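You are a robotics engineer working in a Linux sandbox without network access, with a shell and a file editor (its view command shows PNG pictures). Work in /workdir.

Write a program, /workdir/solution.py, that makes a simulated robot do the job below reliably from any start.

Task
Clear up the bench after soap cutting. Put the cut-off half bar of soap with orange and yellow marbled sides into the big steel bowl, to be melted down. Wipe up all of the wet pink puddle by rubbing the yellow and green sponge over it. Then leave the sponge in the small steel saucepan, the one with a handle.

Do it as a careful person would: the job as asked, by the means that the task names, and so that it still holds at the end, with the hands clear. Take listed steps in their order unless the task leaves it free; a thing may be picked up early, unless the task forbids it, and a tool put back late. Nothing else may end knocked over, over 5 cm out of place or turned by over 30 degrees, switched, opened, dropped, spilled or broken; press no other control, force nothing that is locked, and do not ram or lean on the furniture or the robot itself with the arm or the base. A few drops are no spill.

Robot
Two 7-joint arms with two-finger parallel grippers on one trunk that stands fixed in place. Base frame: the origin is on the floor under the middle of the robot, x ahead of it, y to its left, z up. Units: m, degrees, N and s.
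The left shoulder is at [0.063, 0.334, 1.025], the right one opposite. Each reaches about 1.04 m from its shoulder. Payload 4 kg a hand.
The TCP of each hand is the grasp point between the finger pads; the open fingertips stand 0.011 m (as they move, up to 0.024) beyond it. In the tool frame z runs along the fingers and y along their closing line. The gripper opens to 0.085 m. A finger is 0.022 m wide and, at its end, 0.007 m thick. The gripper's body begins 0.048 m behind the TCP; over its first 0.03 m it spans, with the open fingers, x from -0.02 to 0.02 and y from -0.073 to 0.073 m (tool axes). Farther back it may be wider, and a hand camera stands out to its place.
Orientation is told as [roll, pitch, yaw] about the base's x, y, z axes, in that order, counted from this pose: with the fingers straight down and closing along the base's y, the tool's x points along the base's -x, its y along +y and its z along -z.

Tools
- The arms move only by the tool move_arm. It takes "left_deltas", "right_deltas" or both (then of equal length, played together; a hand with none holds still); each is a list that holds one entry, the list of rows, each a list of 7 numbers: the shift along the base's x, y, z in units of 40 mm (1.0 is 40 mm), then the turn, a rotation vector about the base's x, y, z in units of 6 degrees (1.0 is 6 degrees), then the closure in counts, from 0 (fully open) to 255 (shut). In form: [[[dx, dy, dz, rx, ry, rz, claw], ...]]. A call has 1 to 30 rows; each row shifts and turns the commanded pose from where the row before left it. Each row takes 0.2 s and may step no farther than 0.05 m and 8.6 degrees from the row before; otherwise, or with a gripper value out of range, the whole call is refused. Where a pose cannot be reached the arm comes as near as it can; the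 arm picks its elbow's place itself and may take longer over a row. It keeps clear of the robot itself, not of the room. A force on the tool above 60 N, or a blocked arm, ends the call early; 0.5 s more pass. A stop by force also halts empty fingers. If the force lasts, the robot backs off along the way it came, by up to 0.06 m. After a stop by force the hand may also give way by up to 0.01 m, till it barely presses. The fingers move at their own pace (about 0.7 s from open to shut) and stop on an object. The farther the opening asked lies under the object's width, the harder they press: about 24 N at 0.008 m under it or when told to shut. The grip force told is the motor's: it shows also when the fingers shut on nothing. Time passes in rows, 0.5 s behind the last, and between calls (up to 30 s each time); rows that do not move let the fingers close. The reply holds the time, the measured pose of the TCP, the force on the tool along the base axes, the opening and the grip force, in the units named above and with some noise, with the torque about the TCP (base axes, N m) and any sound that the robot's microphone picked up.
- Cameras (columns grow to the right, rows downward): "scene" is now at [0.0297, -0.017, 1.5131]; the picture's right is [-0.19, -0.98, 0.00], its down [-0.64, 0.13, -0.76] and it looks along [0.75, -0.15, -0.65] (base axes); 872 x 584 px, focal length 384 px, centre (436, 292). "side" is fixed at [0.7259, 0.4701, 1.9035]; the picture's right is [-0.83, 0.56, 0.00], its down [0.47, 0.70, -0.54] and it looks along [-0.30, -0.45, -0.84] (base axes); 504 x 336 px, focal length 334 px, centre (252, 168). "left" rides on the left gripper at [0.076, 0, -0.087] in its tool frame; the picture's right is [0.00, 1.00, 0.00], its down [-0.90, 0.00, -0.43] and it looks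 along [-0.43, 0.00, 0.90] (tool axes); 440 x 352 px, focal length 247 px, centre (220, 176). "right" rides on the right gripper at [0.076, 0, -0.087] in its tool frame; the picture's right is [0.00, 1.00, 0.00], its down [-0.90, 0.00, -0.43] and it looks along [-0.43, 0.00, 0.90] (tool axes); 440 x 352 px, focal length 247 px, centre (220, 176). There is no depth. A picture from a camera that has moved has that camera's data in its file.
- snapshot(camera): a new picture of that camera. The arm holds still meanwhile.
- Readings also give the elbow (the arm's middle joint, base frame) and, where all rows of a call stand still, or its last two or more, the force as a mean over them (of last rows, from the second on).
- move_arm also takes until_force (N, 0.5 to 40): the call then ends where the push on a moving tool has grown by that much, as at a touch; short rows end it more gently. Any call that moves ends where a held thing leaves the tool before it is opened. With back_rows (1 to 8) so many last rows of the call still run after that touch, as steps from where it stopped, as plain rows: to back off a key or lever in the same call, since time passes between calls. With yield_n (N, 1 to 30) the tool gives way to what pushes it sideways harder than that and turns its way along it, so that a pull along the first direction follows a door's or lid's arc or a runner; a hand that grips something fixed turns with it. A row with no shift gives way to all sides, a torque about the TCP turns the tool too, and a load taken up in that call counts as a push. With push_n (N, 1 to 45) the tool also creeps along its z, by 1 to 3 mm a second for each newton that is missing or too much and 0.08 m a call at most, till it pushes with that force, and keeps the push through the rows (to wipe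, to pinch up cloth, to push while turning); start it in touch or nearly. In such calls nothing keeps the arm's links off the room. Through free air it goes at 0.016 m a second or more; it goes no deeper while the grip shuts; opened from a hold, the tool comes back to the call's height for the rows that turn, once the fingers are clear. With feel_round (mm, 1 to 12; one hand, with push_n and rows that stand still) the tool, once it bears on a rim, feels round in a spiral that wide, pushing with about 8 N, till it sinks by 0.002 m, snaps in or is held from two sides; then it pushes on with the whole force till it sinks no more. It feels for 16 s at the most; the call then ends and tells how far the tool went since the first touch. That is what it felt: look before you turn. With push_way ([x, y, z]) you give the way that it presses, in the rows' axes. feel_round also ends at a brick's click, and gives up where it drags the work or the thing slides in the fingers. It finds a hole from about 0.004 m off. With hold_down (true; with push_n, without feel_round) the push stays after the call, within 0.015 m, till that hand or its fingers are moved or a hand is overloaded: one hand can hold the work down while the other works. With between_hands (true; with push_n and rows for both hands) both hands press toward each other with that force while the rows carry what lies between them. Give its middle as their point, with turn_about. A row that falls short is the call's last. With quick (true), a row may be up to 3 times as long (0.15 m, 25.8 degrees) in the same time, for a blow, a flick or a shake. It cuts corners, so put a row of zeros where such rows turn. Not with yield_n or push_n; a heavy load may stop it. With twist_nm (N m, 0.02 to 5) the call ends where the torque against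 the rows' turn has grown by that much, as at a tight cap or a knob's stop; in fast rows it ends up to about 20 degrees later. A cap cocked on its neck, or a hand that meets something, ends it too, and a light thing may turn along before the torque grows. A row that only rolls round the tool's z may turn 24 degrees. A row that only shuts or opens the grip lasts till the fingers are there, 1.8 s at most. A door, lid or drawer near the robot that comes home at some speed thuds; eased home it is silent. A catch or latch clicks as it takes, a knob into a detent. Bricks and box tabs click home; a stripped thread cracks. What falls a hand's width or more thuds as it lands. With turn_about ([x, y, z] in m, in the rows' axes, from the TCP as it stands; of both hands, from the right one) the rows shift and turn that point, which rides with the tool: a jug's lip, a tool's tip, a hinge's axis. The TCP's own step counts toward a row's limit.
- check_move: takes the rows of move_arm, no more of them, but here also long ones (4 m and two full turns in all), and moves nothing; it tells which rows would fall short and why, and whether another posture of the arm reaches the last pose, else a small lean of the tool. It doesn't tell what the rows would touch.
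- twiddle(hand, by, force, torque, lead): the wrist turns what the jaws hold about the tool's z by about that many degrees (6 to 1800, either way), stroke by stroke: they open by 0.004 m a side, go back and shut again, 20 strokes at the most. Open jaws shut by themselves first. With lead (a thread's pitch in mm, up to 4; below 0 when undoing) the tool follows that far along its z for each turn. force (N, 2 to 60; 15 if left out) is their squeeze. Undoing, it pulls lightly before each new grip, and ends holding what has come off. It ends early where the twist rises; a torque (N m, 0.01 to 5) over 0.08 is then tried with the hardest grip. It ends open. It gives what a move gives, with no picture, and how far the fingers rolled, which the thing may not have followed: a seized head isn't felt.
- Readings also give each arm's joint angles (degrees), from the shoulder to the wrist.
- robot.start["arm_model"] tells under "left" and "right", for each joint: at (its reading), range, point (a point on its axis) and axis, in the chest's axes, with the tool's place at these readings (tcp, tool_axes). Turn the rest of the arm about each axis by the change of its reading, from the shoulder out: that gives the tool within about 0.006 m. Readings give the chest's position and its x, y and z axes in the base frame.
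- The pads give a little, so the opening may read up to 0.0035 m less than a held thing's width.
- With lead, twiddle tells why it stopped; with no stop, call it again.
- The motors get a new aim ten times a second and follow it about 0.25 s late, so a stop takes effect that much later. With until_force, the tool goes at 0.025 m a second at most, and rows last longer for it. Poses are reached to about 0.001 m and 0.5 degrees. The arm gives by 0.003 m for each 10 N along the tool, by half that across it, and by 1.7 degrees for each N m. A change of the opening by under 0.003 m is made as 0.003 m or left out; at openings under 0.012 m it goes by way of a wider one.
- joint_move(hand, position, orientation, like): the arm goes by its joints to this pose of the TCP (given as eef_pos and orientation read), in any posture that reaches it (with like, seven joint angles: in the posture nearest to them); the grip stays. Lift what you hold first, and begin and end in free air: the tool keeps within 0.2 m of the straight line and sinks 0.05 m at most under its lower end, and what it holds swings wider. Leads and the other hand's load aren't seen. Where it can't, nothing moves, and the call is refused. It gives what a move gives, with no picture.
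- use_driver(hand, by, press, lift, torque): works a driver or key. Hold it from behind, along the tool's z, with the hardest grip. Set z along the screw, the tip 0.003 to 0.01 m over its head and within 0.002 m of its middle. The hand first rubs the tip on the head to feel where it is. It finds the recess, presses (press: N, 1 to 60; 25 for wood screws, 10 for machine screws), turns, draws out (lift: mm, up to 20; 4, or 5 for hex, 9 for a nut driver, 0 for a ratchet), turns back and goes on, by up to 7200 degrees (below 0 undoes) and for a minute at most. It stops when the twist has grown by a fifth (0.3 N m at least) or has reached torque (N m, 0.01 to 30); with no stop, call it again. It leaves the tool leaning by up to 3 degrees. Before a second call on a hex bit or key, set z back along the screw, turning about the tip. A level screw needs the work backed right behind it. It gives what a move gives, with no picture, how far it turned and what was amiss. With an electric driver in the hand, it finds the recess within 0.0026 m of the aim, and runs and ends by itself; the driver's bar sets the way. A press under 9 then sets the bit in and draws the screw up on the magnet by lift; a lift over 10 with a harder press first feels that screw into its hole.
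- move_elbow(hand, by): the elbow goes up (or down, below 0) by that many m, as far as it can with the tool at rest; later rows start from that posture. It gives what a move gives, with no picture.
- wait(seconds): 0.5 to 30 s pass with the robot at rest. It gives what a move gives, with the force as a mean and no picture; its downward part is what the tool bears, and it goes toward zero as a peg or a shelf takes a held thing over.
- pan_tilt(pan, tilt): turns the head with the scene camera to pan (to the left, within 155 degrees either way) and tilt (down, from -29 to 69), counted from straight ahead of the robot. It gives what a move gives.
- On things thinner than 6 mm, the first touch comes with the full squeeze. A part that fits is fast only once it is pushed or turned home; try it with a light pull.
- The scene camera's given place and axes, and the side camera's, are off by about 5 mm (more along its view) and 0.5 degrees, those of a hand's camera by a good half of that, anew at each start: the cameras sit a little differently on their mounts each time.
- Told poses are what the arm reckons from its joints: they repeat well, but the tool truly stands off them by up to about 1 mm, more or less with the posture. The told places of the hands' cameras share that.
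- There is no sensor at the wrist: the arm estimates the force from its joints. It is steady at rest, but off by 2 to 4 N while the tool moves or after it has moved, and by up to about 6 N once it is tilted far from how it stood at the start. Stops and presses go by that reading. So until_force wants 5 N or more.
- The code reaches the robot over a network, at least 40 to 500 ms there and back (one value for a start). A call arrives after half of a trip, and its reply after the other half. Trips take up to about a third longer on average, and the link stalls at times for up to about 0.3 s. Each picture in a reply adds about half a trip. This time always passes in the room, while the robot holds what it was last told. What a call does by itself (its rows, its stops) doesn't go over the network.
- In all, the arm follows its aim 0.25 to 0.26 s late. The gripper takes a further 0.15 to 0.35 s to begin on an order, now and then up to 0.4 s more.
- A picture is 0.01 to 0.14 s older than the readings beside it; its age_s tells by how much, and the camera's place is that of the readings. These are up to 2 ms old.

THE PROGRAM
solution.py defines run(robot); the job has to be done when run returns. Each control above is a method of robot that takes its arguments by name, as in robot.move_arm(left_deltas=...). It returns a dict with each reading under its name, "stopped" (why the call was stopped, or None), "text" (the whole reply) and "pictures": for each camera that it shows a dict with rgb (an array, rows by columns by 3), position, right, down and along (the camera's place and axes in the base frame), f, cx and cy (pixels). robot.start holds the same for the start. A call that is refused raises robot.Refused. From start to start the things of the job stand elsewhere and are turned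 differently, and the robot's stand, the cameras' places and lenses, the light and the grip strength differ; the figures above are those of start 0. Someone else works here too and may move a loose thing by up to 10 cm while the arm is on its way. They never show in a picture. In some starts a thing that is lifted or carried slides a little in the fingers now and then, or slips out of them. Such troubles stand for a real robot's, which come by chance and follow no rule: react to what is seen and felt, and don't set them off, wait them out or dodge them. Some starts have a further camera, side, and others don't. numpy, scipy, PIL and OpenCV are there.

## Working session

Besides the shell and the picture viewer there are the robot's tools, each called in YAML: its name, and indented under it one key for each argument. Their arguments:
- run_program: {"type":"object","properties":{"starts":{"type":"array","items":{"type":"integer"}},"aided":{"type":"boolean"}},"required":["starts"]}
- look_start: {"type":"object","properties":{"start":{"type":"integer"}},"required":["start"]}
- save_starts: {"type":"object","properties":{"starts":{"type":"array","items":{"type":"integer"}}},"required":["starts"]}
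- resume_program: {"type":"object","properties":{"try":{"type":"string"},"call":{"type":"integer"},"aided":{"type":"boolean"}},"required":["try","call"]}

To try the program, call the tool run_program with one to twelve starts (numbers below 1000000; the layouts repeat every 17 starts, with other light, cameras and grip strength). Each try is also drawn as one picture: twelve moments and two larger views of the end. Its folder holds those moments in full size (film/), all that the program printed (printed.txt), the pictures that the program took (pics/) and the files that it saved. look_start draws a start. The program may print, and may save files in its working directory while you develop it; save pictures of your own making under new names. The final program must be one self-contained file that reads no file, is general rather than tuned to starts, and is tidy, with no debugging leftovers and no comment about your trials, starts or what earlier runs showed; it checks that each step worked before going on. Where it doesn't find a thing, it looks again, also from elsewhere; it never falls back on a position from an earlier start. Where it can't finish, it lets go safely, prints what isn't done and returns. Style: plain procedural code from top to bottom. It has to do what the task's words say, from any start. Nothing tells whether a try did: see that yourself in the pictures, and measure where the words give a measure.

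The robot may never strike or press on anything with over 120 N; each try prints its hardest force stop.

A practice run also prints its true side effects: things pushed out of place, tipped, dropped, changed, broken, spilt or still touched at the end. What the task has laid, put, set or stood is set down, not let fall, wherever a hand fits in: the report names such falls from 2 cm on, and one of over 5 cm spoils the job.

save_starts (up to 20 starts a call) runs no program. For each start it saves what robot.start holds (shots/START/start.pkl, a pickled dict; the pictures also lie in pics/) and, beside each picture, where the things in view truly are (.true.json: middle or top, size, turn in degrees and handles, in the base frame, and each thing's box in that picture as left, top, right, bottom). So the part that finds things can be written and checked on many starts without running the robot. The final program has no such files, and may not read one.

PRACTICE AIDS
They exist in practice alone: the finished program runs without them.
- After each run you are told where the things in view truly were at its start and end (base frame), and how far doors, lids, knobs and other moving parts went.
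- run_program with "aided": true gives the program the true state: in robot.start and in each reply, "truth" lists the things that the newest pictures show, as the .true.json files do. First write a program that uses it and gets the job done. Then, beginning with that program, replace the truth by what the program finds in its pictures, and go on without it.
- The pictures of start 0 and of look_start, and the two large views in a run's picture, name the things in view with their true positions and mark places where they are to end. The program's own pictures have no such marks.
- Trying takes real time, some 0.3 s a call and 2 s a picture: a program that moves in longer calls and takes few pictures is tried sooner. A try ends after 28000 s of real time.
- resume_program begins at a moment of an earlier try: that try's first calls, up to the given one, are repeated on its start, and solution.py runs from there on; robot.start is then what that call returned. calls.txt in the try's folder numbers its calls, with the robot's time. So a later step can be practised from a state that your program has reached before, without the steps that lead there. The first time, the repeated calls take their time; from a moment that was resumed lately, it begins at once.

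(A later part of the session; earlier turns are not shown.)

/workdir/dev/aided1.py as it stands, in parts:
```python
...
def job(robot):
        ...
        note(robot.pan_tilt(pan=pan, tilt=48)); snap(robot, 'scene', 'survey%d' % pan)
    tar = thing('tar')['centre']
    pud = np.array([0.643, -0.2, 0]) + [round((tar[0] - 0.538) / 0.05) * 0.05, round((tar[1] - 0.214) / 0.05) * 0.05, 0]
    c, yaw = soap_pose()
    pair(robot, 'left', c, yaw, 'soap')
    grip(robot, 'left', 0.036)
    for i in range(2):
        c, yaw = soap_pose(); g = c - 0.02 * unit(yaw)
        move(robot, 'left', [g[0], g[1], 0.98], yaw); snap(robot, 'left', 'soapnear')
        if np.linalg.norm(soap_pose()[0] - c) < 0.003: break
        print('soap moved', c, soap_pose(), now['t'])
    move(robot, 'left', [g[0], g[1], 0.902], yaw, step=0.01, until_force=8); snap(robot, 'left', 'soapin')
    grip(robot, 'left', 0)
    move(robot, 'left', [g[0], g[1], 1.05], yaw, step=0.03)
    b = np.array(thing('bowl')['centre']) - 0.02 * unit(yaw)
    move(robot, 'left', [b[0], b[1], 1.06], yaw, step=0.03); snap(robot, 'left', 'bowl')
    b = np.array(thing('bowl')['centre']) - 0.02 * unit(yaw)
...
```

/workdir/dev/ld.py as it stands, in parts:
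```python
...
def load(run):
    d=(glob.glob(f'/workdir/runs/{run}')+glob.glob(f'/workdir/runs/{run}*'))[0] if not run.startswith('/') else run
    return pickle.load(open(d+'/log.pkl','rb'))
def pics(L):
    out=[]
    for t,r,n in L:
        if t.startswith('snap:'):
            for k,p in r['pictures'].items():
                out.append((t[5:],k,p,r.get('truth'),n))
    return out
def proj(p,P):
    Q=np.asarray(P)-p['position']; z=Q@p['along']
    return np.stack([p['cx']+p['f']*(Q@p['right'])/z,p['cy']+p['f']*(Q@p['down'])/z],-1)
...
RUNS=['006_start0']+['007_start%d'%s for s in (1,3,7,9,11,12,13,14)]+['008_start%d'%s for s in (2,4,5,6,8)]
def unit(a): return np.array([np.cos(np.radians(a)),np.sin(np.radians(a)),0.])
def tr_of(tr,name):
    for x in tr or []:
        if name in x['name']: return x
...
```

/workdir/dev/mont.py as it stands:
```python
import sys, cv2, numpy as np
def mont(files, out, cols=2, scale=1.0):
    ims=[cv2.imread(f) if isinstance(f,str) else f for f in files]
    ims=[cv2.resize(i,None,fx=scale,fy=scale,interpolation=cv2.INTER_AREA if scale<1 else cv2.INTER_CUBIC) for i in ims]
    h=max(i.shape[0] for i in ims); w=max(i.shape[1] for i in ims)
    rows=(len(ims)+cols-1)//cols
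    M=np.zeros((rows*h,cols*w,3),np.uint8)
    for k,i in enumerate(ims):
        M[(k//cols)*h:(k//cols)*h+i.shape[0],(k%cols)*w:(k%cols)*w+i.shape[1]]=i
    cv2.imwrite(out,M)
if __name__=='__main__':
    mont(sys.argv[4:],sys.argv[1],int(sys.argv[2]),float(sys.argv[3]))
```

View /workdir/dev/m1.png

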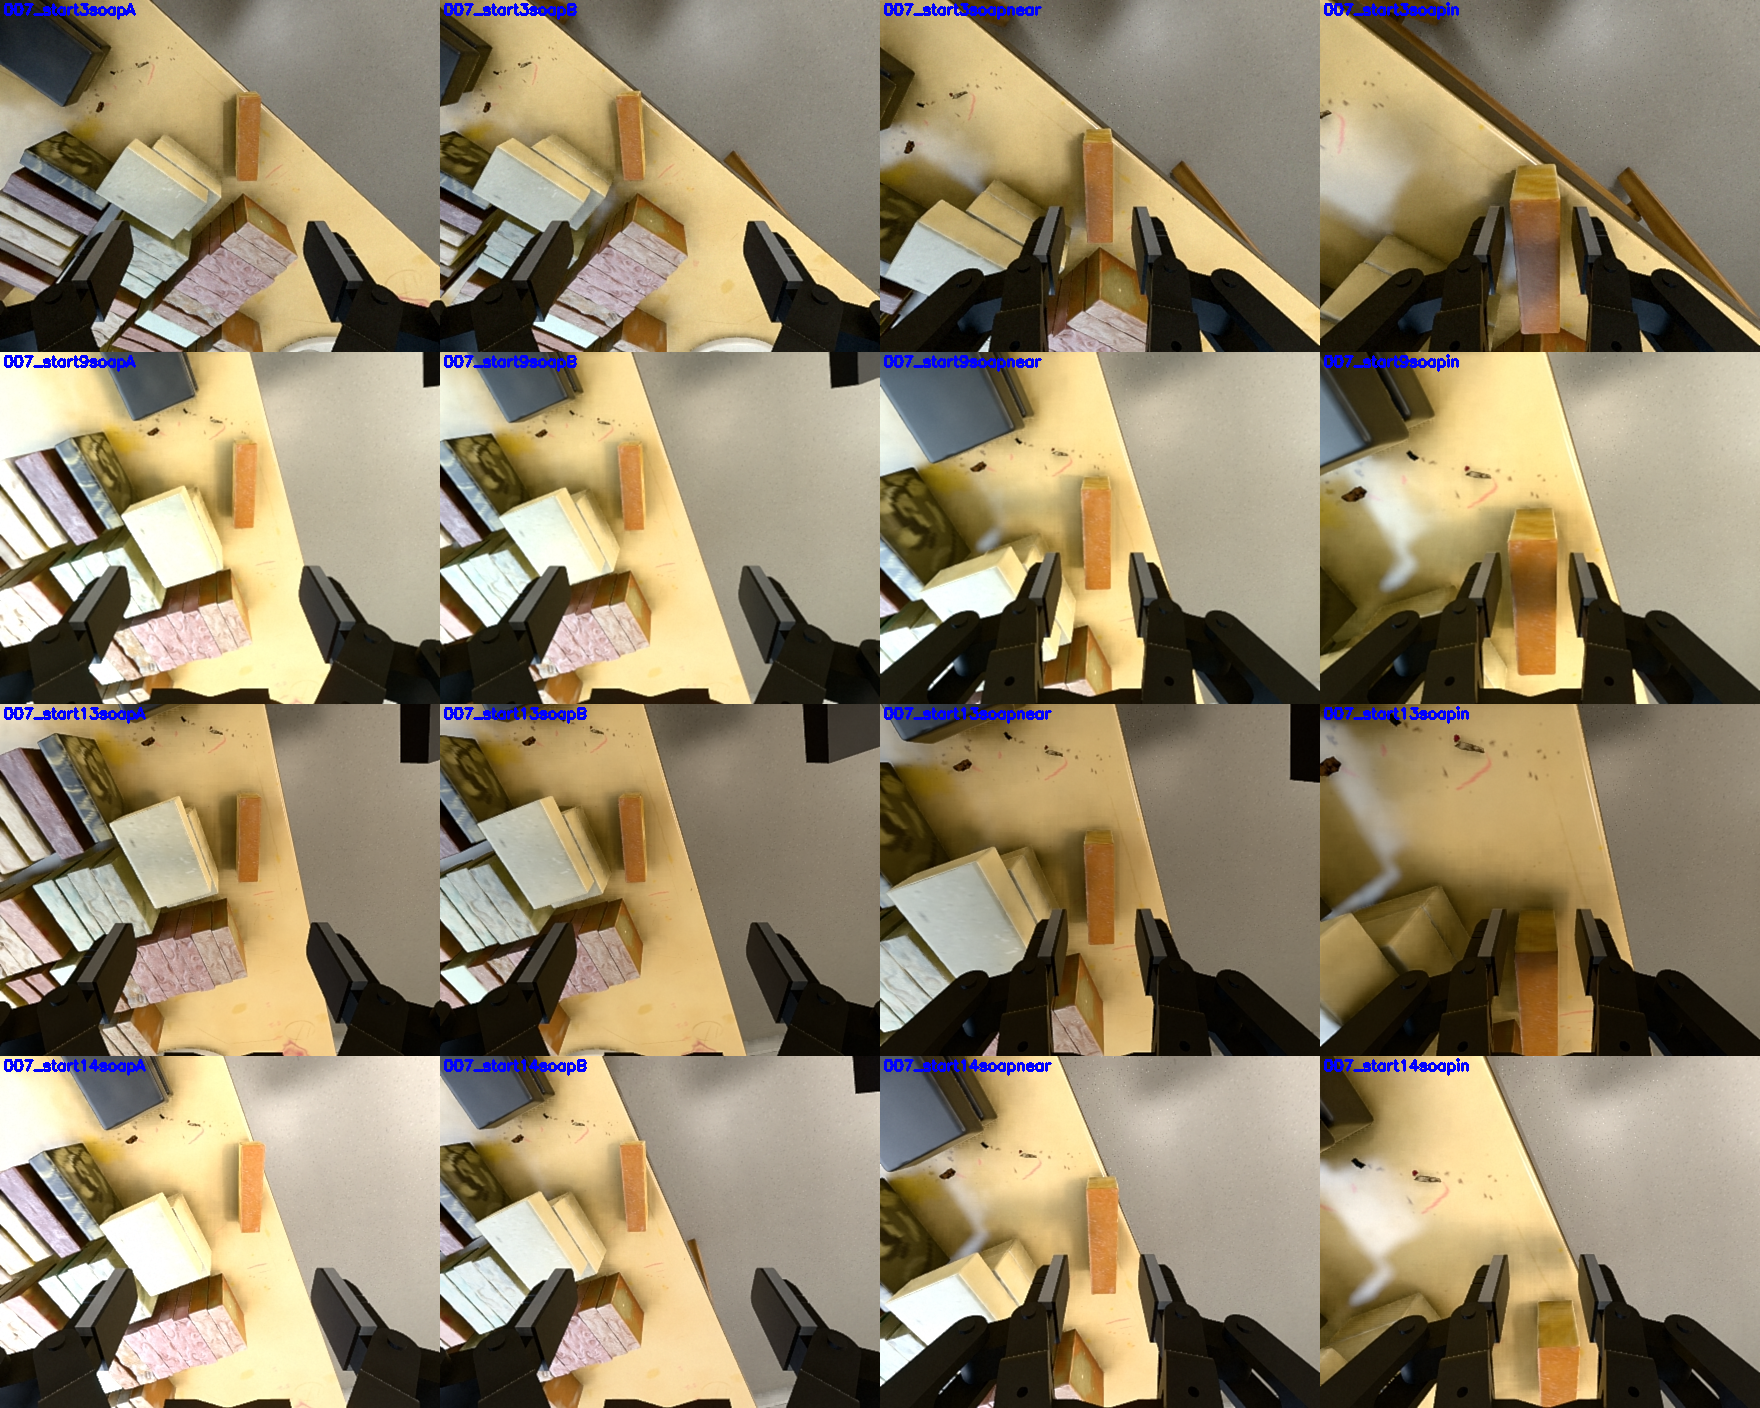

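save_starts:
  starts: [21,22,23,24,25,26,27,28,29,30,31,32,33,34,35,36,37,38,39,40]

```text
shots/21: start.pkl, pics/000_scene.true.json, pics/000_right.true.json, pics/000_left.true.json, pics/000_side.true.json
shots/22: start.pkl, pics/000_scene.true.json, pics/000_right.true.json, pics/000_left.true.json, pics/000_side.true.json
shots/23: start.pkl, pics/000_scene.true.json, pics/000_right.true.json, pics/000_left.true.json, pics/000_side.true.json
shots/24: start.pkl, pics/000_scene.true.json, pics/000_right.true.json, pics/000_left.true.json, pics/000_side.true.json
shots/25: start.pkl, pics/000_scene.true.json, pics/000_right.true.json, pics/000_left.true.json, pics/000_side.true.json
shots/26: start.pkl, pics/000_scene.true.json, pics/000_right.true.json, pics/000_left.true.json, pics/000_side.true.json
shots/27: start.pkl, pics/000_scene.true.json, pics/000_right.true.json, pics/000_left.true.json, pics/000_side.true.json
shots/28: start.pkl, pics/000_scene.true.json, pics/000_right.true.json, pics/000_left.true.json, pics/000_side.true.json
shots/29: start.pkl, pics/000_scene.true.json, pics/000_right.true.json, pics/000_left.true.json, pics/000_side.true.json
shots/30: start.pkl, pics/000_scene.true.json, pics/000_right.true.json, pics/000_left.true.json, pics/000_side.true.json
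shots/31: start.pkl, pics/000_scene.true.json, pics/000_right.true.json, pics/000_left.true.json, pics/000_side.true.json
shots/32: start.pkl, pics/000_scene.true.json, pics/000_right.true.json, pics/000_left.true.json, pics/000_side.true.json
shots/33: start.pkl, pics/000_scene.true.json, pics/000_right.true.json, pics/000_left.true.json, pics/000_side.true.json
shots/34: start.pkl, pics/000_scene.true.json, pics/000_right.true.json, pics/000_left.true.json, pics/000_side.true.json
shots/35: start.pkl, pics/000_scene.true.json, pics/000_right.true.json, pics/000_left.true.json, pics/000_side.true.json
shots/36: start.pkl, pics/000_scene.true.json, pics/000_right.true.json, pics/000_left.true.json, pics/000_side.true.json
shots/37: start.pkl, pics/000_scene.true.json, pics/000_right.true.json, pics/000_left.true.json, pics/000_side.true.json
shots/38: start.pkl, pics/000_scene.true.json, pics/000_right.true.json, pics/000_left.true.json, pics/000_side.true.json
shots/39: start.pkl, pics/000_scene.true.json, pics/000_right.true.json, pics/000_left.true.json, pics/000_side.true.json
shots/40: start.pkl, pics/000_scene.true.json, pics/000_right.true.json, pics/000_left.true.json, pics/000_side.true.json
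```

save_starts:
  starts: [41,42,43,44,45,46,47,48,49,50,51,52,53,54,55,56,57,58,59,60]

```text
shots/41: start.pkl, pics/000_scene.true.json, pics/000_right.true.json, pics/000_left.true.json, pics/000_side.true.json
shots/42: start.pkl, pics/000_scene.true.json, pics/000_right.true.json, pics/000_left.true.json, pics/000_side.true.json
shots/43: start.pkl, pics/000_scene.true.json, pics/000_right.true.json, pics/000_left.true.json, pics/000_side.true.json
shots/44: start.pkl, pics/000_scene.true.json, pics/000_right.true.json, pics/000_left.true.json, pics/000_side.true.json
shots/45: start.pkl, pics/000_scene.true.json, pics/000_right.true.json, pics/000_left.true.json, pics/000_side.true.json
shots/46: start.pkl, pics/000_scene.true.json, pics/000_right.true.json, pics/000_left.true.json, pics/000_side.true.json
shots/47: start.pkl, pics/000_scene.true.json, pics/000_right.true.json, pics/000_left.true.json, pics/000_side.true.json
shots/48: start.pkl, pics/000_scene.true.json, pics/000_right.true.json, pics/000_left.true.json, pics/000_side.true.json
shots/49: start.pkl, pics/000_scene.true.json, pics/000_right.true.json, pics/000_left.true.json, pics/000_side.true.json
shots/50: start.pkl, pics/000_scene.true.json, pics/000_right.true.json, pics/000_left.true.json, pics/000_side.true.json
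shots/51: start.pkl, pics/000_scene.true.json, pics/000_right.true.json, pics/000_left.true.json, pics/000_side.true.json
shots/52: start.pkl, pics/000_scene.true.json, pics/000_right.true.json, pics/000_left.true.json, pics/000_side.true.json
shots/53: start.pkl, pics/000_scene.true.json, pics/000_right.true.json, pics/000_left.true.json, pics/000_side.true.json
shots/54: start.pkl, pics/000_scene.true.json, pics/000_right.true.json, pics/000_left.true.json, pics/000_side.true.json
shots/55: start.pkl, pics/000_scene.true.json, pics/000_right.true.json, pics/000_left.true.json, pics/000_side.true.json
shots/56: start.pkl, pics/000_scene.true.json, pics/000_right.true.json, pics/000_left.true.json, pics/000_side.true.json
shots/57: start.pkl, pics/000_scene.true.json, pics/000_right.true.json, pics/000_left.true.json, pics/000_side.true.json
shots/58: start.pkl, pics/000_scene.true.json, pics/000_right.true.json, pics/000_left.true.json, pics/000_side.true.json
shots/59: start.pkl, pics/000_scene.true.json, pics/000_right.true.json, pics/000_left.true.json, pics/000_side.true.json
shots/60: start.pkl, pics/000_scene.true.json, pics/000_right.true.json, pics/000_left.true.json, pics/000_side.true.json
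```

```bash
cd /workdir/dev; cat >> ld.py <<'E'
import json
def shot(s):
    d=f'/workdir/shots/{s}'
    st=pickle.load(open(d+'/start.pkl','rb'))
    tr=json.load(open(d+'/pics/000_scene.true.json'))
    return st,(tr if isinstance(tr,list) else [v for v in tr.values() if isinstance(v,list)][0])
SHOTS=sorted(int(x) for x in os.listdir('/workdir/shots'))
E
cat > t1.py <<'E'
from ld import *
from mont import mont
ims=[]
for s in SHOTS:
    st,tr=shot(s)
    p=st['pictures']['scene']
    t=tr_of(tr,'marbled')
    if t is None: print(s,'nosoap'); continue
    uv=proj(p,np.array(t['centre'])).astype(int)
    im=cv2.getRectSubPix(p['rgb'],(110,80),(float(uv[0]),float(uv[1]-10)))[...,::-1].copy()
    im=cv2.resize(im,None,fx=1.7,fy=1.7,interpolation=cv2.INTER_CUBIC)
    cv2.putText(im,str(s),(3,14),0,0.5,(255,0,0),2)
    ims.append(im)
mont(ims,'m1.png',9,1.0)
E
python3 t1.py
```

```text
(no output)
```

View /workdir/dev/m1.png

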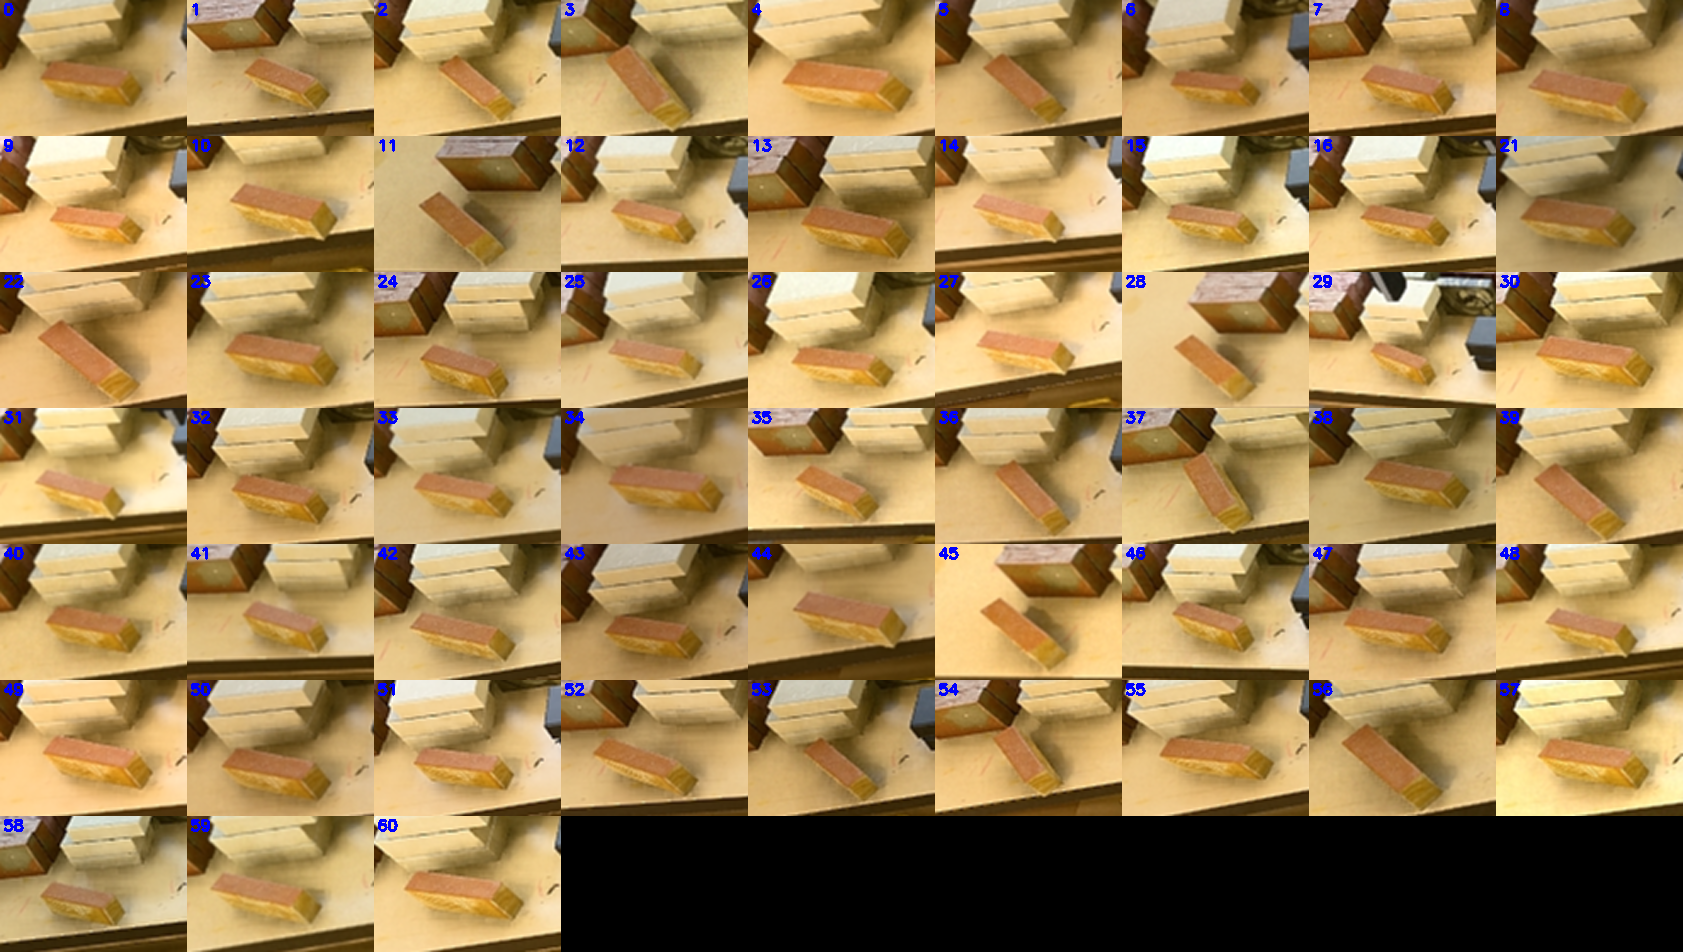

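```bash
cd /workdir/dev; cat > col.py <<'E'
from ld import *
def tones(rgb, bench=None):
    im=np.log(cv2.GaussianBlur(rgb.astype('f4'),(0,0),0.7)+8)
    t=np.stack([im[...,0]-im[...,1],im[...,1]-im[...,2],im[...,1]],-1)
    return t
def bench_tone(p):
    t=tones(p['rgb'])
    m=(t[...,0]>0.02)&(t[...,0]<0.3)&(t[...,1]>0.2)&(t[...,1]<0.6)&(t[...,2]>np.log(110))
    return np.median(t[m],0),m.mean()
def tsamp(p,t,P):
    uv=proj(p,P).reshape(-1,1,2).astype('f4')-0.5
    return cv2.remap(t,uv[...,0],uv[...,1],cv2.INTER_LINEAR)[:,0]
E
cat > t1.py <<'E'
from col import *
import matplotlib; matplotlib.use('Agg'); import matplotlib.pyplot as plt
fig,ax=plt.subplots(2,2,figsize=(16,12))
def do(p,tr,k):
    t=tr_of(tr,'marbled')
    if t is None: return
    c=np.array(t['centre']); yaw=t['yaw']-20
    b,fr=bench_tone(p); T=tones(p['rgb'])-b
    u,v=unit(yaw),unit(yaw+90)
    if (p['position']-c)@v<0: v=-v
    if (p['position']-c)@u<0: u=-u
    # locate offset by orange
    s=np.linspace(-.035,.035,12)[:,None]
    best=max([(dx,dy) for dx in np.arange(-.016,.017,.002) for dy in np.arange(-.016,.017,.002)],key=lambda d:np.mean([tsamp(p,T,c+[d[0],d[1],.0195]+1.25*s*u+w*v)[:,0].mean() for w in(-.008,0,.008)]))
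    c=c+[best[0],best[1],0]
    top=tsamp(p,T,c+[0,0,.0195]+s*u); side=tsamp(p,T,c+.0105*v+s*u); end=tsamp(p,T,c+.046*u+s*v/6)
    ring=np.array([c+[0,0,-.019]+.065*unit(a) for a in range(0,360,12)]); ring=ring[(ring[:,0]>c[0]-.03)]
    ben=tsamp(p,T,ring)
    for d,col in((ben,'k'),(top,'r'),(side if k==0 else side[:0],'g'),(end,'b')):
        ax[k,0].plot(d[:,0],d[:,1],col+'.',ms=3); ax[k,1].plot(d[:,0],d[:,2],col+'.',ms=3)
    return b,fr
B=[]
for s in SHOTS:
    st,tr=shot(s); r=do(st['pictures']['scene'],tr,0); B.append([*r[0],r[1]])
print(np.round(np.percentile(B,[0,10,50,90,100],0),2))
B=[]
for run in RUNS:
    for tag,cam,p,tr,n in pics(load(run)):
        if tag in('soapA','soapnear'):
            r=do(p,tr,1); B.append([*r[0],r[1]])
print(np.round(np.percentile(B,[0,10,50,90,100],0),2))
for a in ax.flat: a.grid(); a.set_xlim(-.2,.7)
plt.tight_layout(); plt.savefig('m1.png',dpi=80)
E
python3 t1.py
```

```text
Traceback (most recent call last):
  File "/workdir/dev/t1.py", line 2, in <module>
    import matplotlib; matplotlib.use('Agg'); import matplotlib.pyplot as plt
    ^^^^^^^^^^^^^^^^^
ModuleNotFoundError: No module named 'matplotlib'
```

```bash
cd /workdir/dev; cat >> col.py <<'E'
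class Plot:
    def __init__(s,xl,yl,W=600,H=420):
        s.xl,s.yl,s.W,s.H=xl,yl,W,H; s.im=np.full((H,W,3),255,'u1')
        for x in np.arange(np.ceil(xl[0]*10)/10,xl[1],.1):
            u=s.px(x,0)[0]; cv2.line(s.im,(u,0),(u,H),(220,220,220)); cv2.putText(s.im,'%.1f'%x,(u-10,H-3),0,.35,(0,0,0))
        for y in np.arange(np.ceil(yl[0]*5)/5,yl[1],.2):
            v=s.px(0,y)[1]; cv2.line(s.im,(0,v),(W,v),(220,220,220)); cv2.putText(s.im,'%.1f'%y,(0,v),0,.35,(0,0,0))
    def px(s,x,y): return int((x-s.xl[0])/(s.xl[1]-s.xl[0])*s.W),int(s.H-(y-s.yl[0])/(s.yl[1]-s.yl[0])*s.H)
    def plot(s,X,Y,c,ms=0):
        col=dict(k=(0,0,0),r=(0,0,255),g=(0,170,0),b=(255,0,0),m=(255,0,255),c=(200,200,0),y=(0,170,230))[c[0]]
        for x,y in zip(X,Y): cv2.circle(s.im,s.px(x,y),1,col,-1)
E
sed -i 's/^import matplotlib.*/from mont import mont/; s/^fig,ax=.*/ax=np.array([[Plot((-.2,.7),(-.4,1.4)),Plot((-.2,.7),(-1.8,.4))] for i in range(2)])/; /^for a in ax.flat/d; s/^plt.tight.*/mont([a.im for a in ax.flat],"m1.png",2)/' t1.py; python3 t1.py
```

```text
[[0.1  0.29 5.05 0.11]
 [0.13 0.32 5.11 0.14]
 [0.15 0.35 5.24 0.16]
 [0.17 0.38 5.34 0.22]
 [0.19 0.4  5.38 0.3 ]]
[[0.07 0.3  4.98 0.17]
 [0.12 0.34 5.08 0.22]
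 [0.16 0.38 5.24 0.25]
 [0.18 0.42 5.38 0.28]
 [0.21 0.45 5.5  0.37]]
```

View /workdir/dev/m1.png

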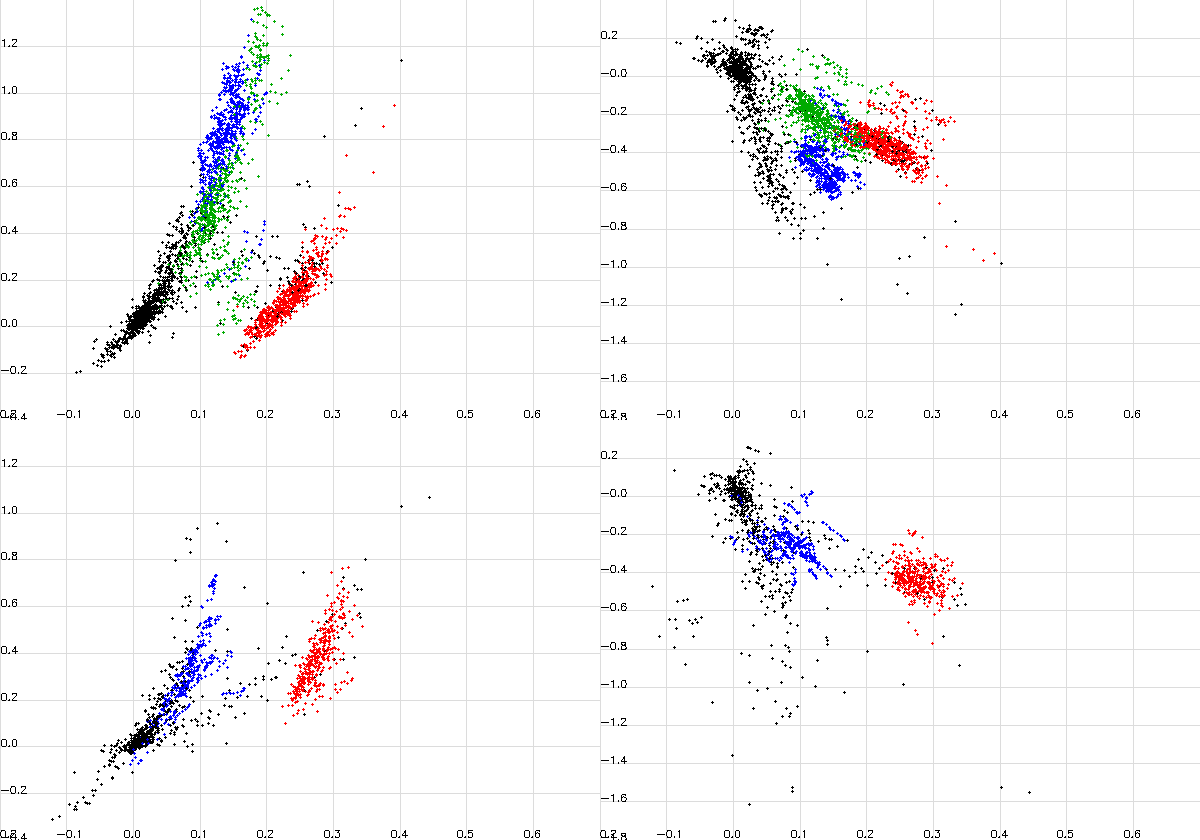

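```bash
cd /workdir/dev; cat >> col.py <<'E'
def masks(p):
    b,fr=bench_tone(p); a,b,l=np.moveaxis(tones(p['rgb'])-b,-1,0)
    return dict(orange=(a-.14*b>.11)&(b>-.2)&(l>-.8), gold=(a+.09*l>.055)&(b>.2)&(l>-.8)&(a-.14*b<=.11))
def paint(p):
    m=masks(p); im=(p['rgb'][...,::-1]*.6).astype('u1')
    im[m['orange']]=(0,0,255); im[m['gold']]=(0,255,255); return im
E
cat > t1.py <<'E'
from col import *
from mont import mont
ims=[]
for run in ['008_start2','008_start4','008_start6','008_start8','009_start15','009_start16','009_start20']:
    for tag,cam,p,tr,n in pics(load(run)):
        if tag=='flatscene':
            t=tr_of(tr,'marbled'); uv=proj(p,np.array(t['centre']))
            for im in (p['rgb'][...,::-1].copy(),paint(p)):
                ims.append(cv2.resize(cv2.getRectSubPix(im,(220,176),tuple(map(float,uv))),None,fx=2,fy=2))
        if tag=='flatA':
            ims+=[p['rgb'][...,::-1].copy(),paint(p)]
mont(ims,'m1.png',4,.7)
E
python3 t1.py
```

```text
(no output)
```

View /workdir/dev/m1.png

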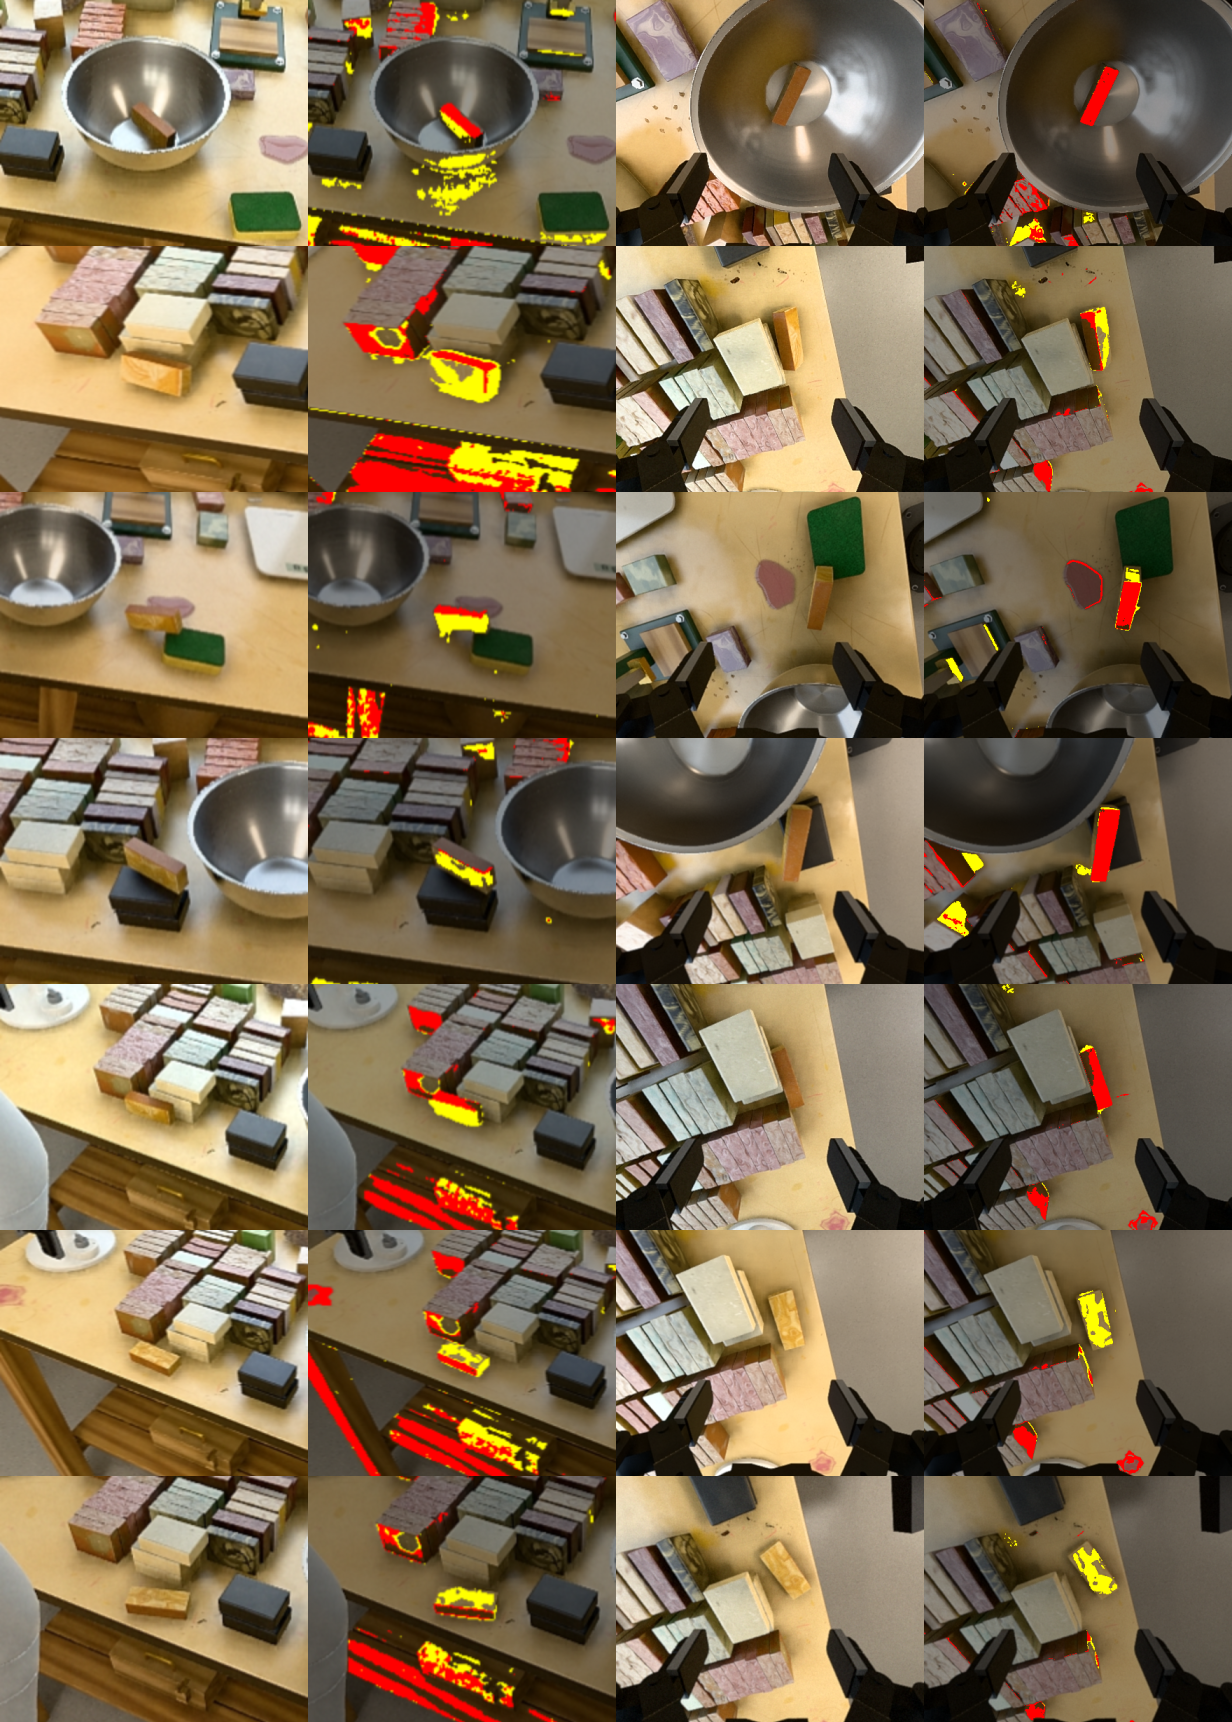

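```bash
cd /workdir/dev; cat >> ld.py <<'E'
def shift_of(tr):
    tar=tr_of(tr,'tar soap')['centre']
    return np.array([round((tar[0]-0.538)/0.05)*0.05,round((tar[1]-0.214)/0.05)*0.05,0])
def layout(s):
    return shot(s%17)[1]
def puddle_of(s):
    return np.array([0.643,-0.2,0.86])+shift_of(layout(s))
def pan_of(t):
    a=t['yaw']; return np.array(t['centre'])-0.075*unit(a)+0.0035*unit(a+90)
def num(run): return int(run.split('start')[1])
E
cat > t1.py <<'E'
from col import *
from mont import mont
print([tuple(np.round(shift_of(layout(s))[:2],2).tolist()) for s in range(17)])
ax=np.array([[Plot((-.9,.5),(-.8,1.4)),Plot((-.9,.5),(-1.8,.4))] for i in range(2)])
def do(p,tr,k,s,pud=True):
    b,fr=bench_tone(p); T=tones(p['rgb'])-b
    c=puddle_of(s); D=[]
    if pud:
        D.append((tsamp(p,T,np.array([c+r*unit(a) for a in range(0,360,45) for r in(.005,.013)])),'r'))
        D.append((tsamp(p,T,np.array([c+.062*unit(a) for a in range(120,400,20)])),'k'))
    t=tr_of(tr,'sponge')
    if t and (k==0 or not pud):
        c=np.array(t['centre'])+[0,0,.016]
        D.append((tsamp(p,T,np.array([c+r*unit(a) for a in range(0,360,45) for r in(.005,.013)])),'g'))
    for d,col in D:
        ax[k,0].plot(d[:,0],d[:,1],col+'.',ms=3); ax[k,1].plot(d[:,0],d[:,2],col+'.',ms=3)
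for s in SHOTS:
    st,tr=shot(s); do(st['pictures']['scene'],tr,0,s)
for run in RUNS:
    for tag,cam,p,tr,n in pics(load(run)):
        if tag in('puddleA','puddleB'): do(p,tr,1,num(run))
        if tag in('spongeA','spongenear','spongein'): do(p,tr,1,num(run),False)
        if run in('006_start0','007_start9') and tag[-1]!='B': b,fr=bench_tone(p); print(tag,cam[0],np.round(b,2),round(fr,2),end=' | ')
mont([a.im for a in ax.flat],"m1.png",2)
E
python3 t1.py
```

```text
[(0.0, 0.0), (-0.05, 0.05), (-0.05, 0.05), (-0.05, 0.05), (-0.05, 0.1), (-0.05, 0.05), (0.0, 0.05), (0.05, 0.0), (0.0, 0.05), (0.0, 0.1), (0.0, 0.05), (-0.05, 0.1), (0.05, 0.1), (-0.05, 0.05), (0.05, 0.05), (0.0, 0.05), (0.0, 0.1)]
survey25 s [0.15 0.38 5.11] 0.15 | survey-25 s [0.16 0.38 5.09] 0.15 | soapA l [0.16 0.42 5.24] 0.27 | soapnear l [0.18 0.45 5.16] 0.23 | soapin l [0.18 0.45 5.11] 0.25 | soapheld l [0.18 0.43 5.17] 0.17 | bowl l [0.16 0.39 5.19] 0.11 | bowlnear l [0.16 0.39 5.24] 0.05 | bowldone l [0.16 0.39 5.19] 0.12 | soapdone s [0.16 0.38 5.11] 0.16 | panA r [0.12 0.43 5.42] 0.31 | puddleA r [0.16 0.42 5.36] 0.43 | spongeA r [0.17 0.43 5.35] 0.39 | spongenear r [0.16 0.43 5.39] 0.49 | spongein r [0.17 0.43 5.33] 0.54 | spongeheld r [0.16 0.43 5.39] 0.49 | wiped r [0.16 0.41 5.38] 0.38 | panheld r [0.17 0.41 5.35] 0.35 | panheld s [0.15 0.37 5.1 ] 0.14 | pannear r [0.15 0.41 5.41] 0.32 | panin r [0.16 0.42 5.33] 0.29 | panopen r [0.17 0.42 5.25] 0.29 | pandone r [0.11 0.41 5.45] 0.27 | end s [0.15 0.38 5.12] 0.15 | survey25 s [0.15 0.31 5.12] 0.21 | survey-25 s [0.15 0.26 4.98] 0.23 | soapA l [0.09 0.35 5.46] 0.22 | soapnear l [0.12 0.38 5.36] 0.22 | soapin l [0.11 0.38 5.39] 0.27 | bowl l [0.09 0.34 5.42] 0.08 | bowldone l [0.08 0.32 5.44] 0.11 | puddleA r [0.13 0.36 5.4 ] 0.51 | spongeA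 r [0.14 0.37 5.38] 0.57 | spongenear r [0.14 0.37 5.34] 0.64 | panheld r [0.14 0.37 5.35] 0.37 | wiped s [0.14 0.24 4.97] 0.23 | pannear r [0.14 0.37 5.31] 0.4 | pandone r [0.14 0.36 5.31] 0.4 | end s [0.15 0.26 4.99] 0.23 | 
```

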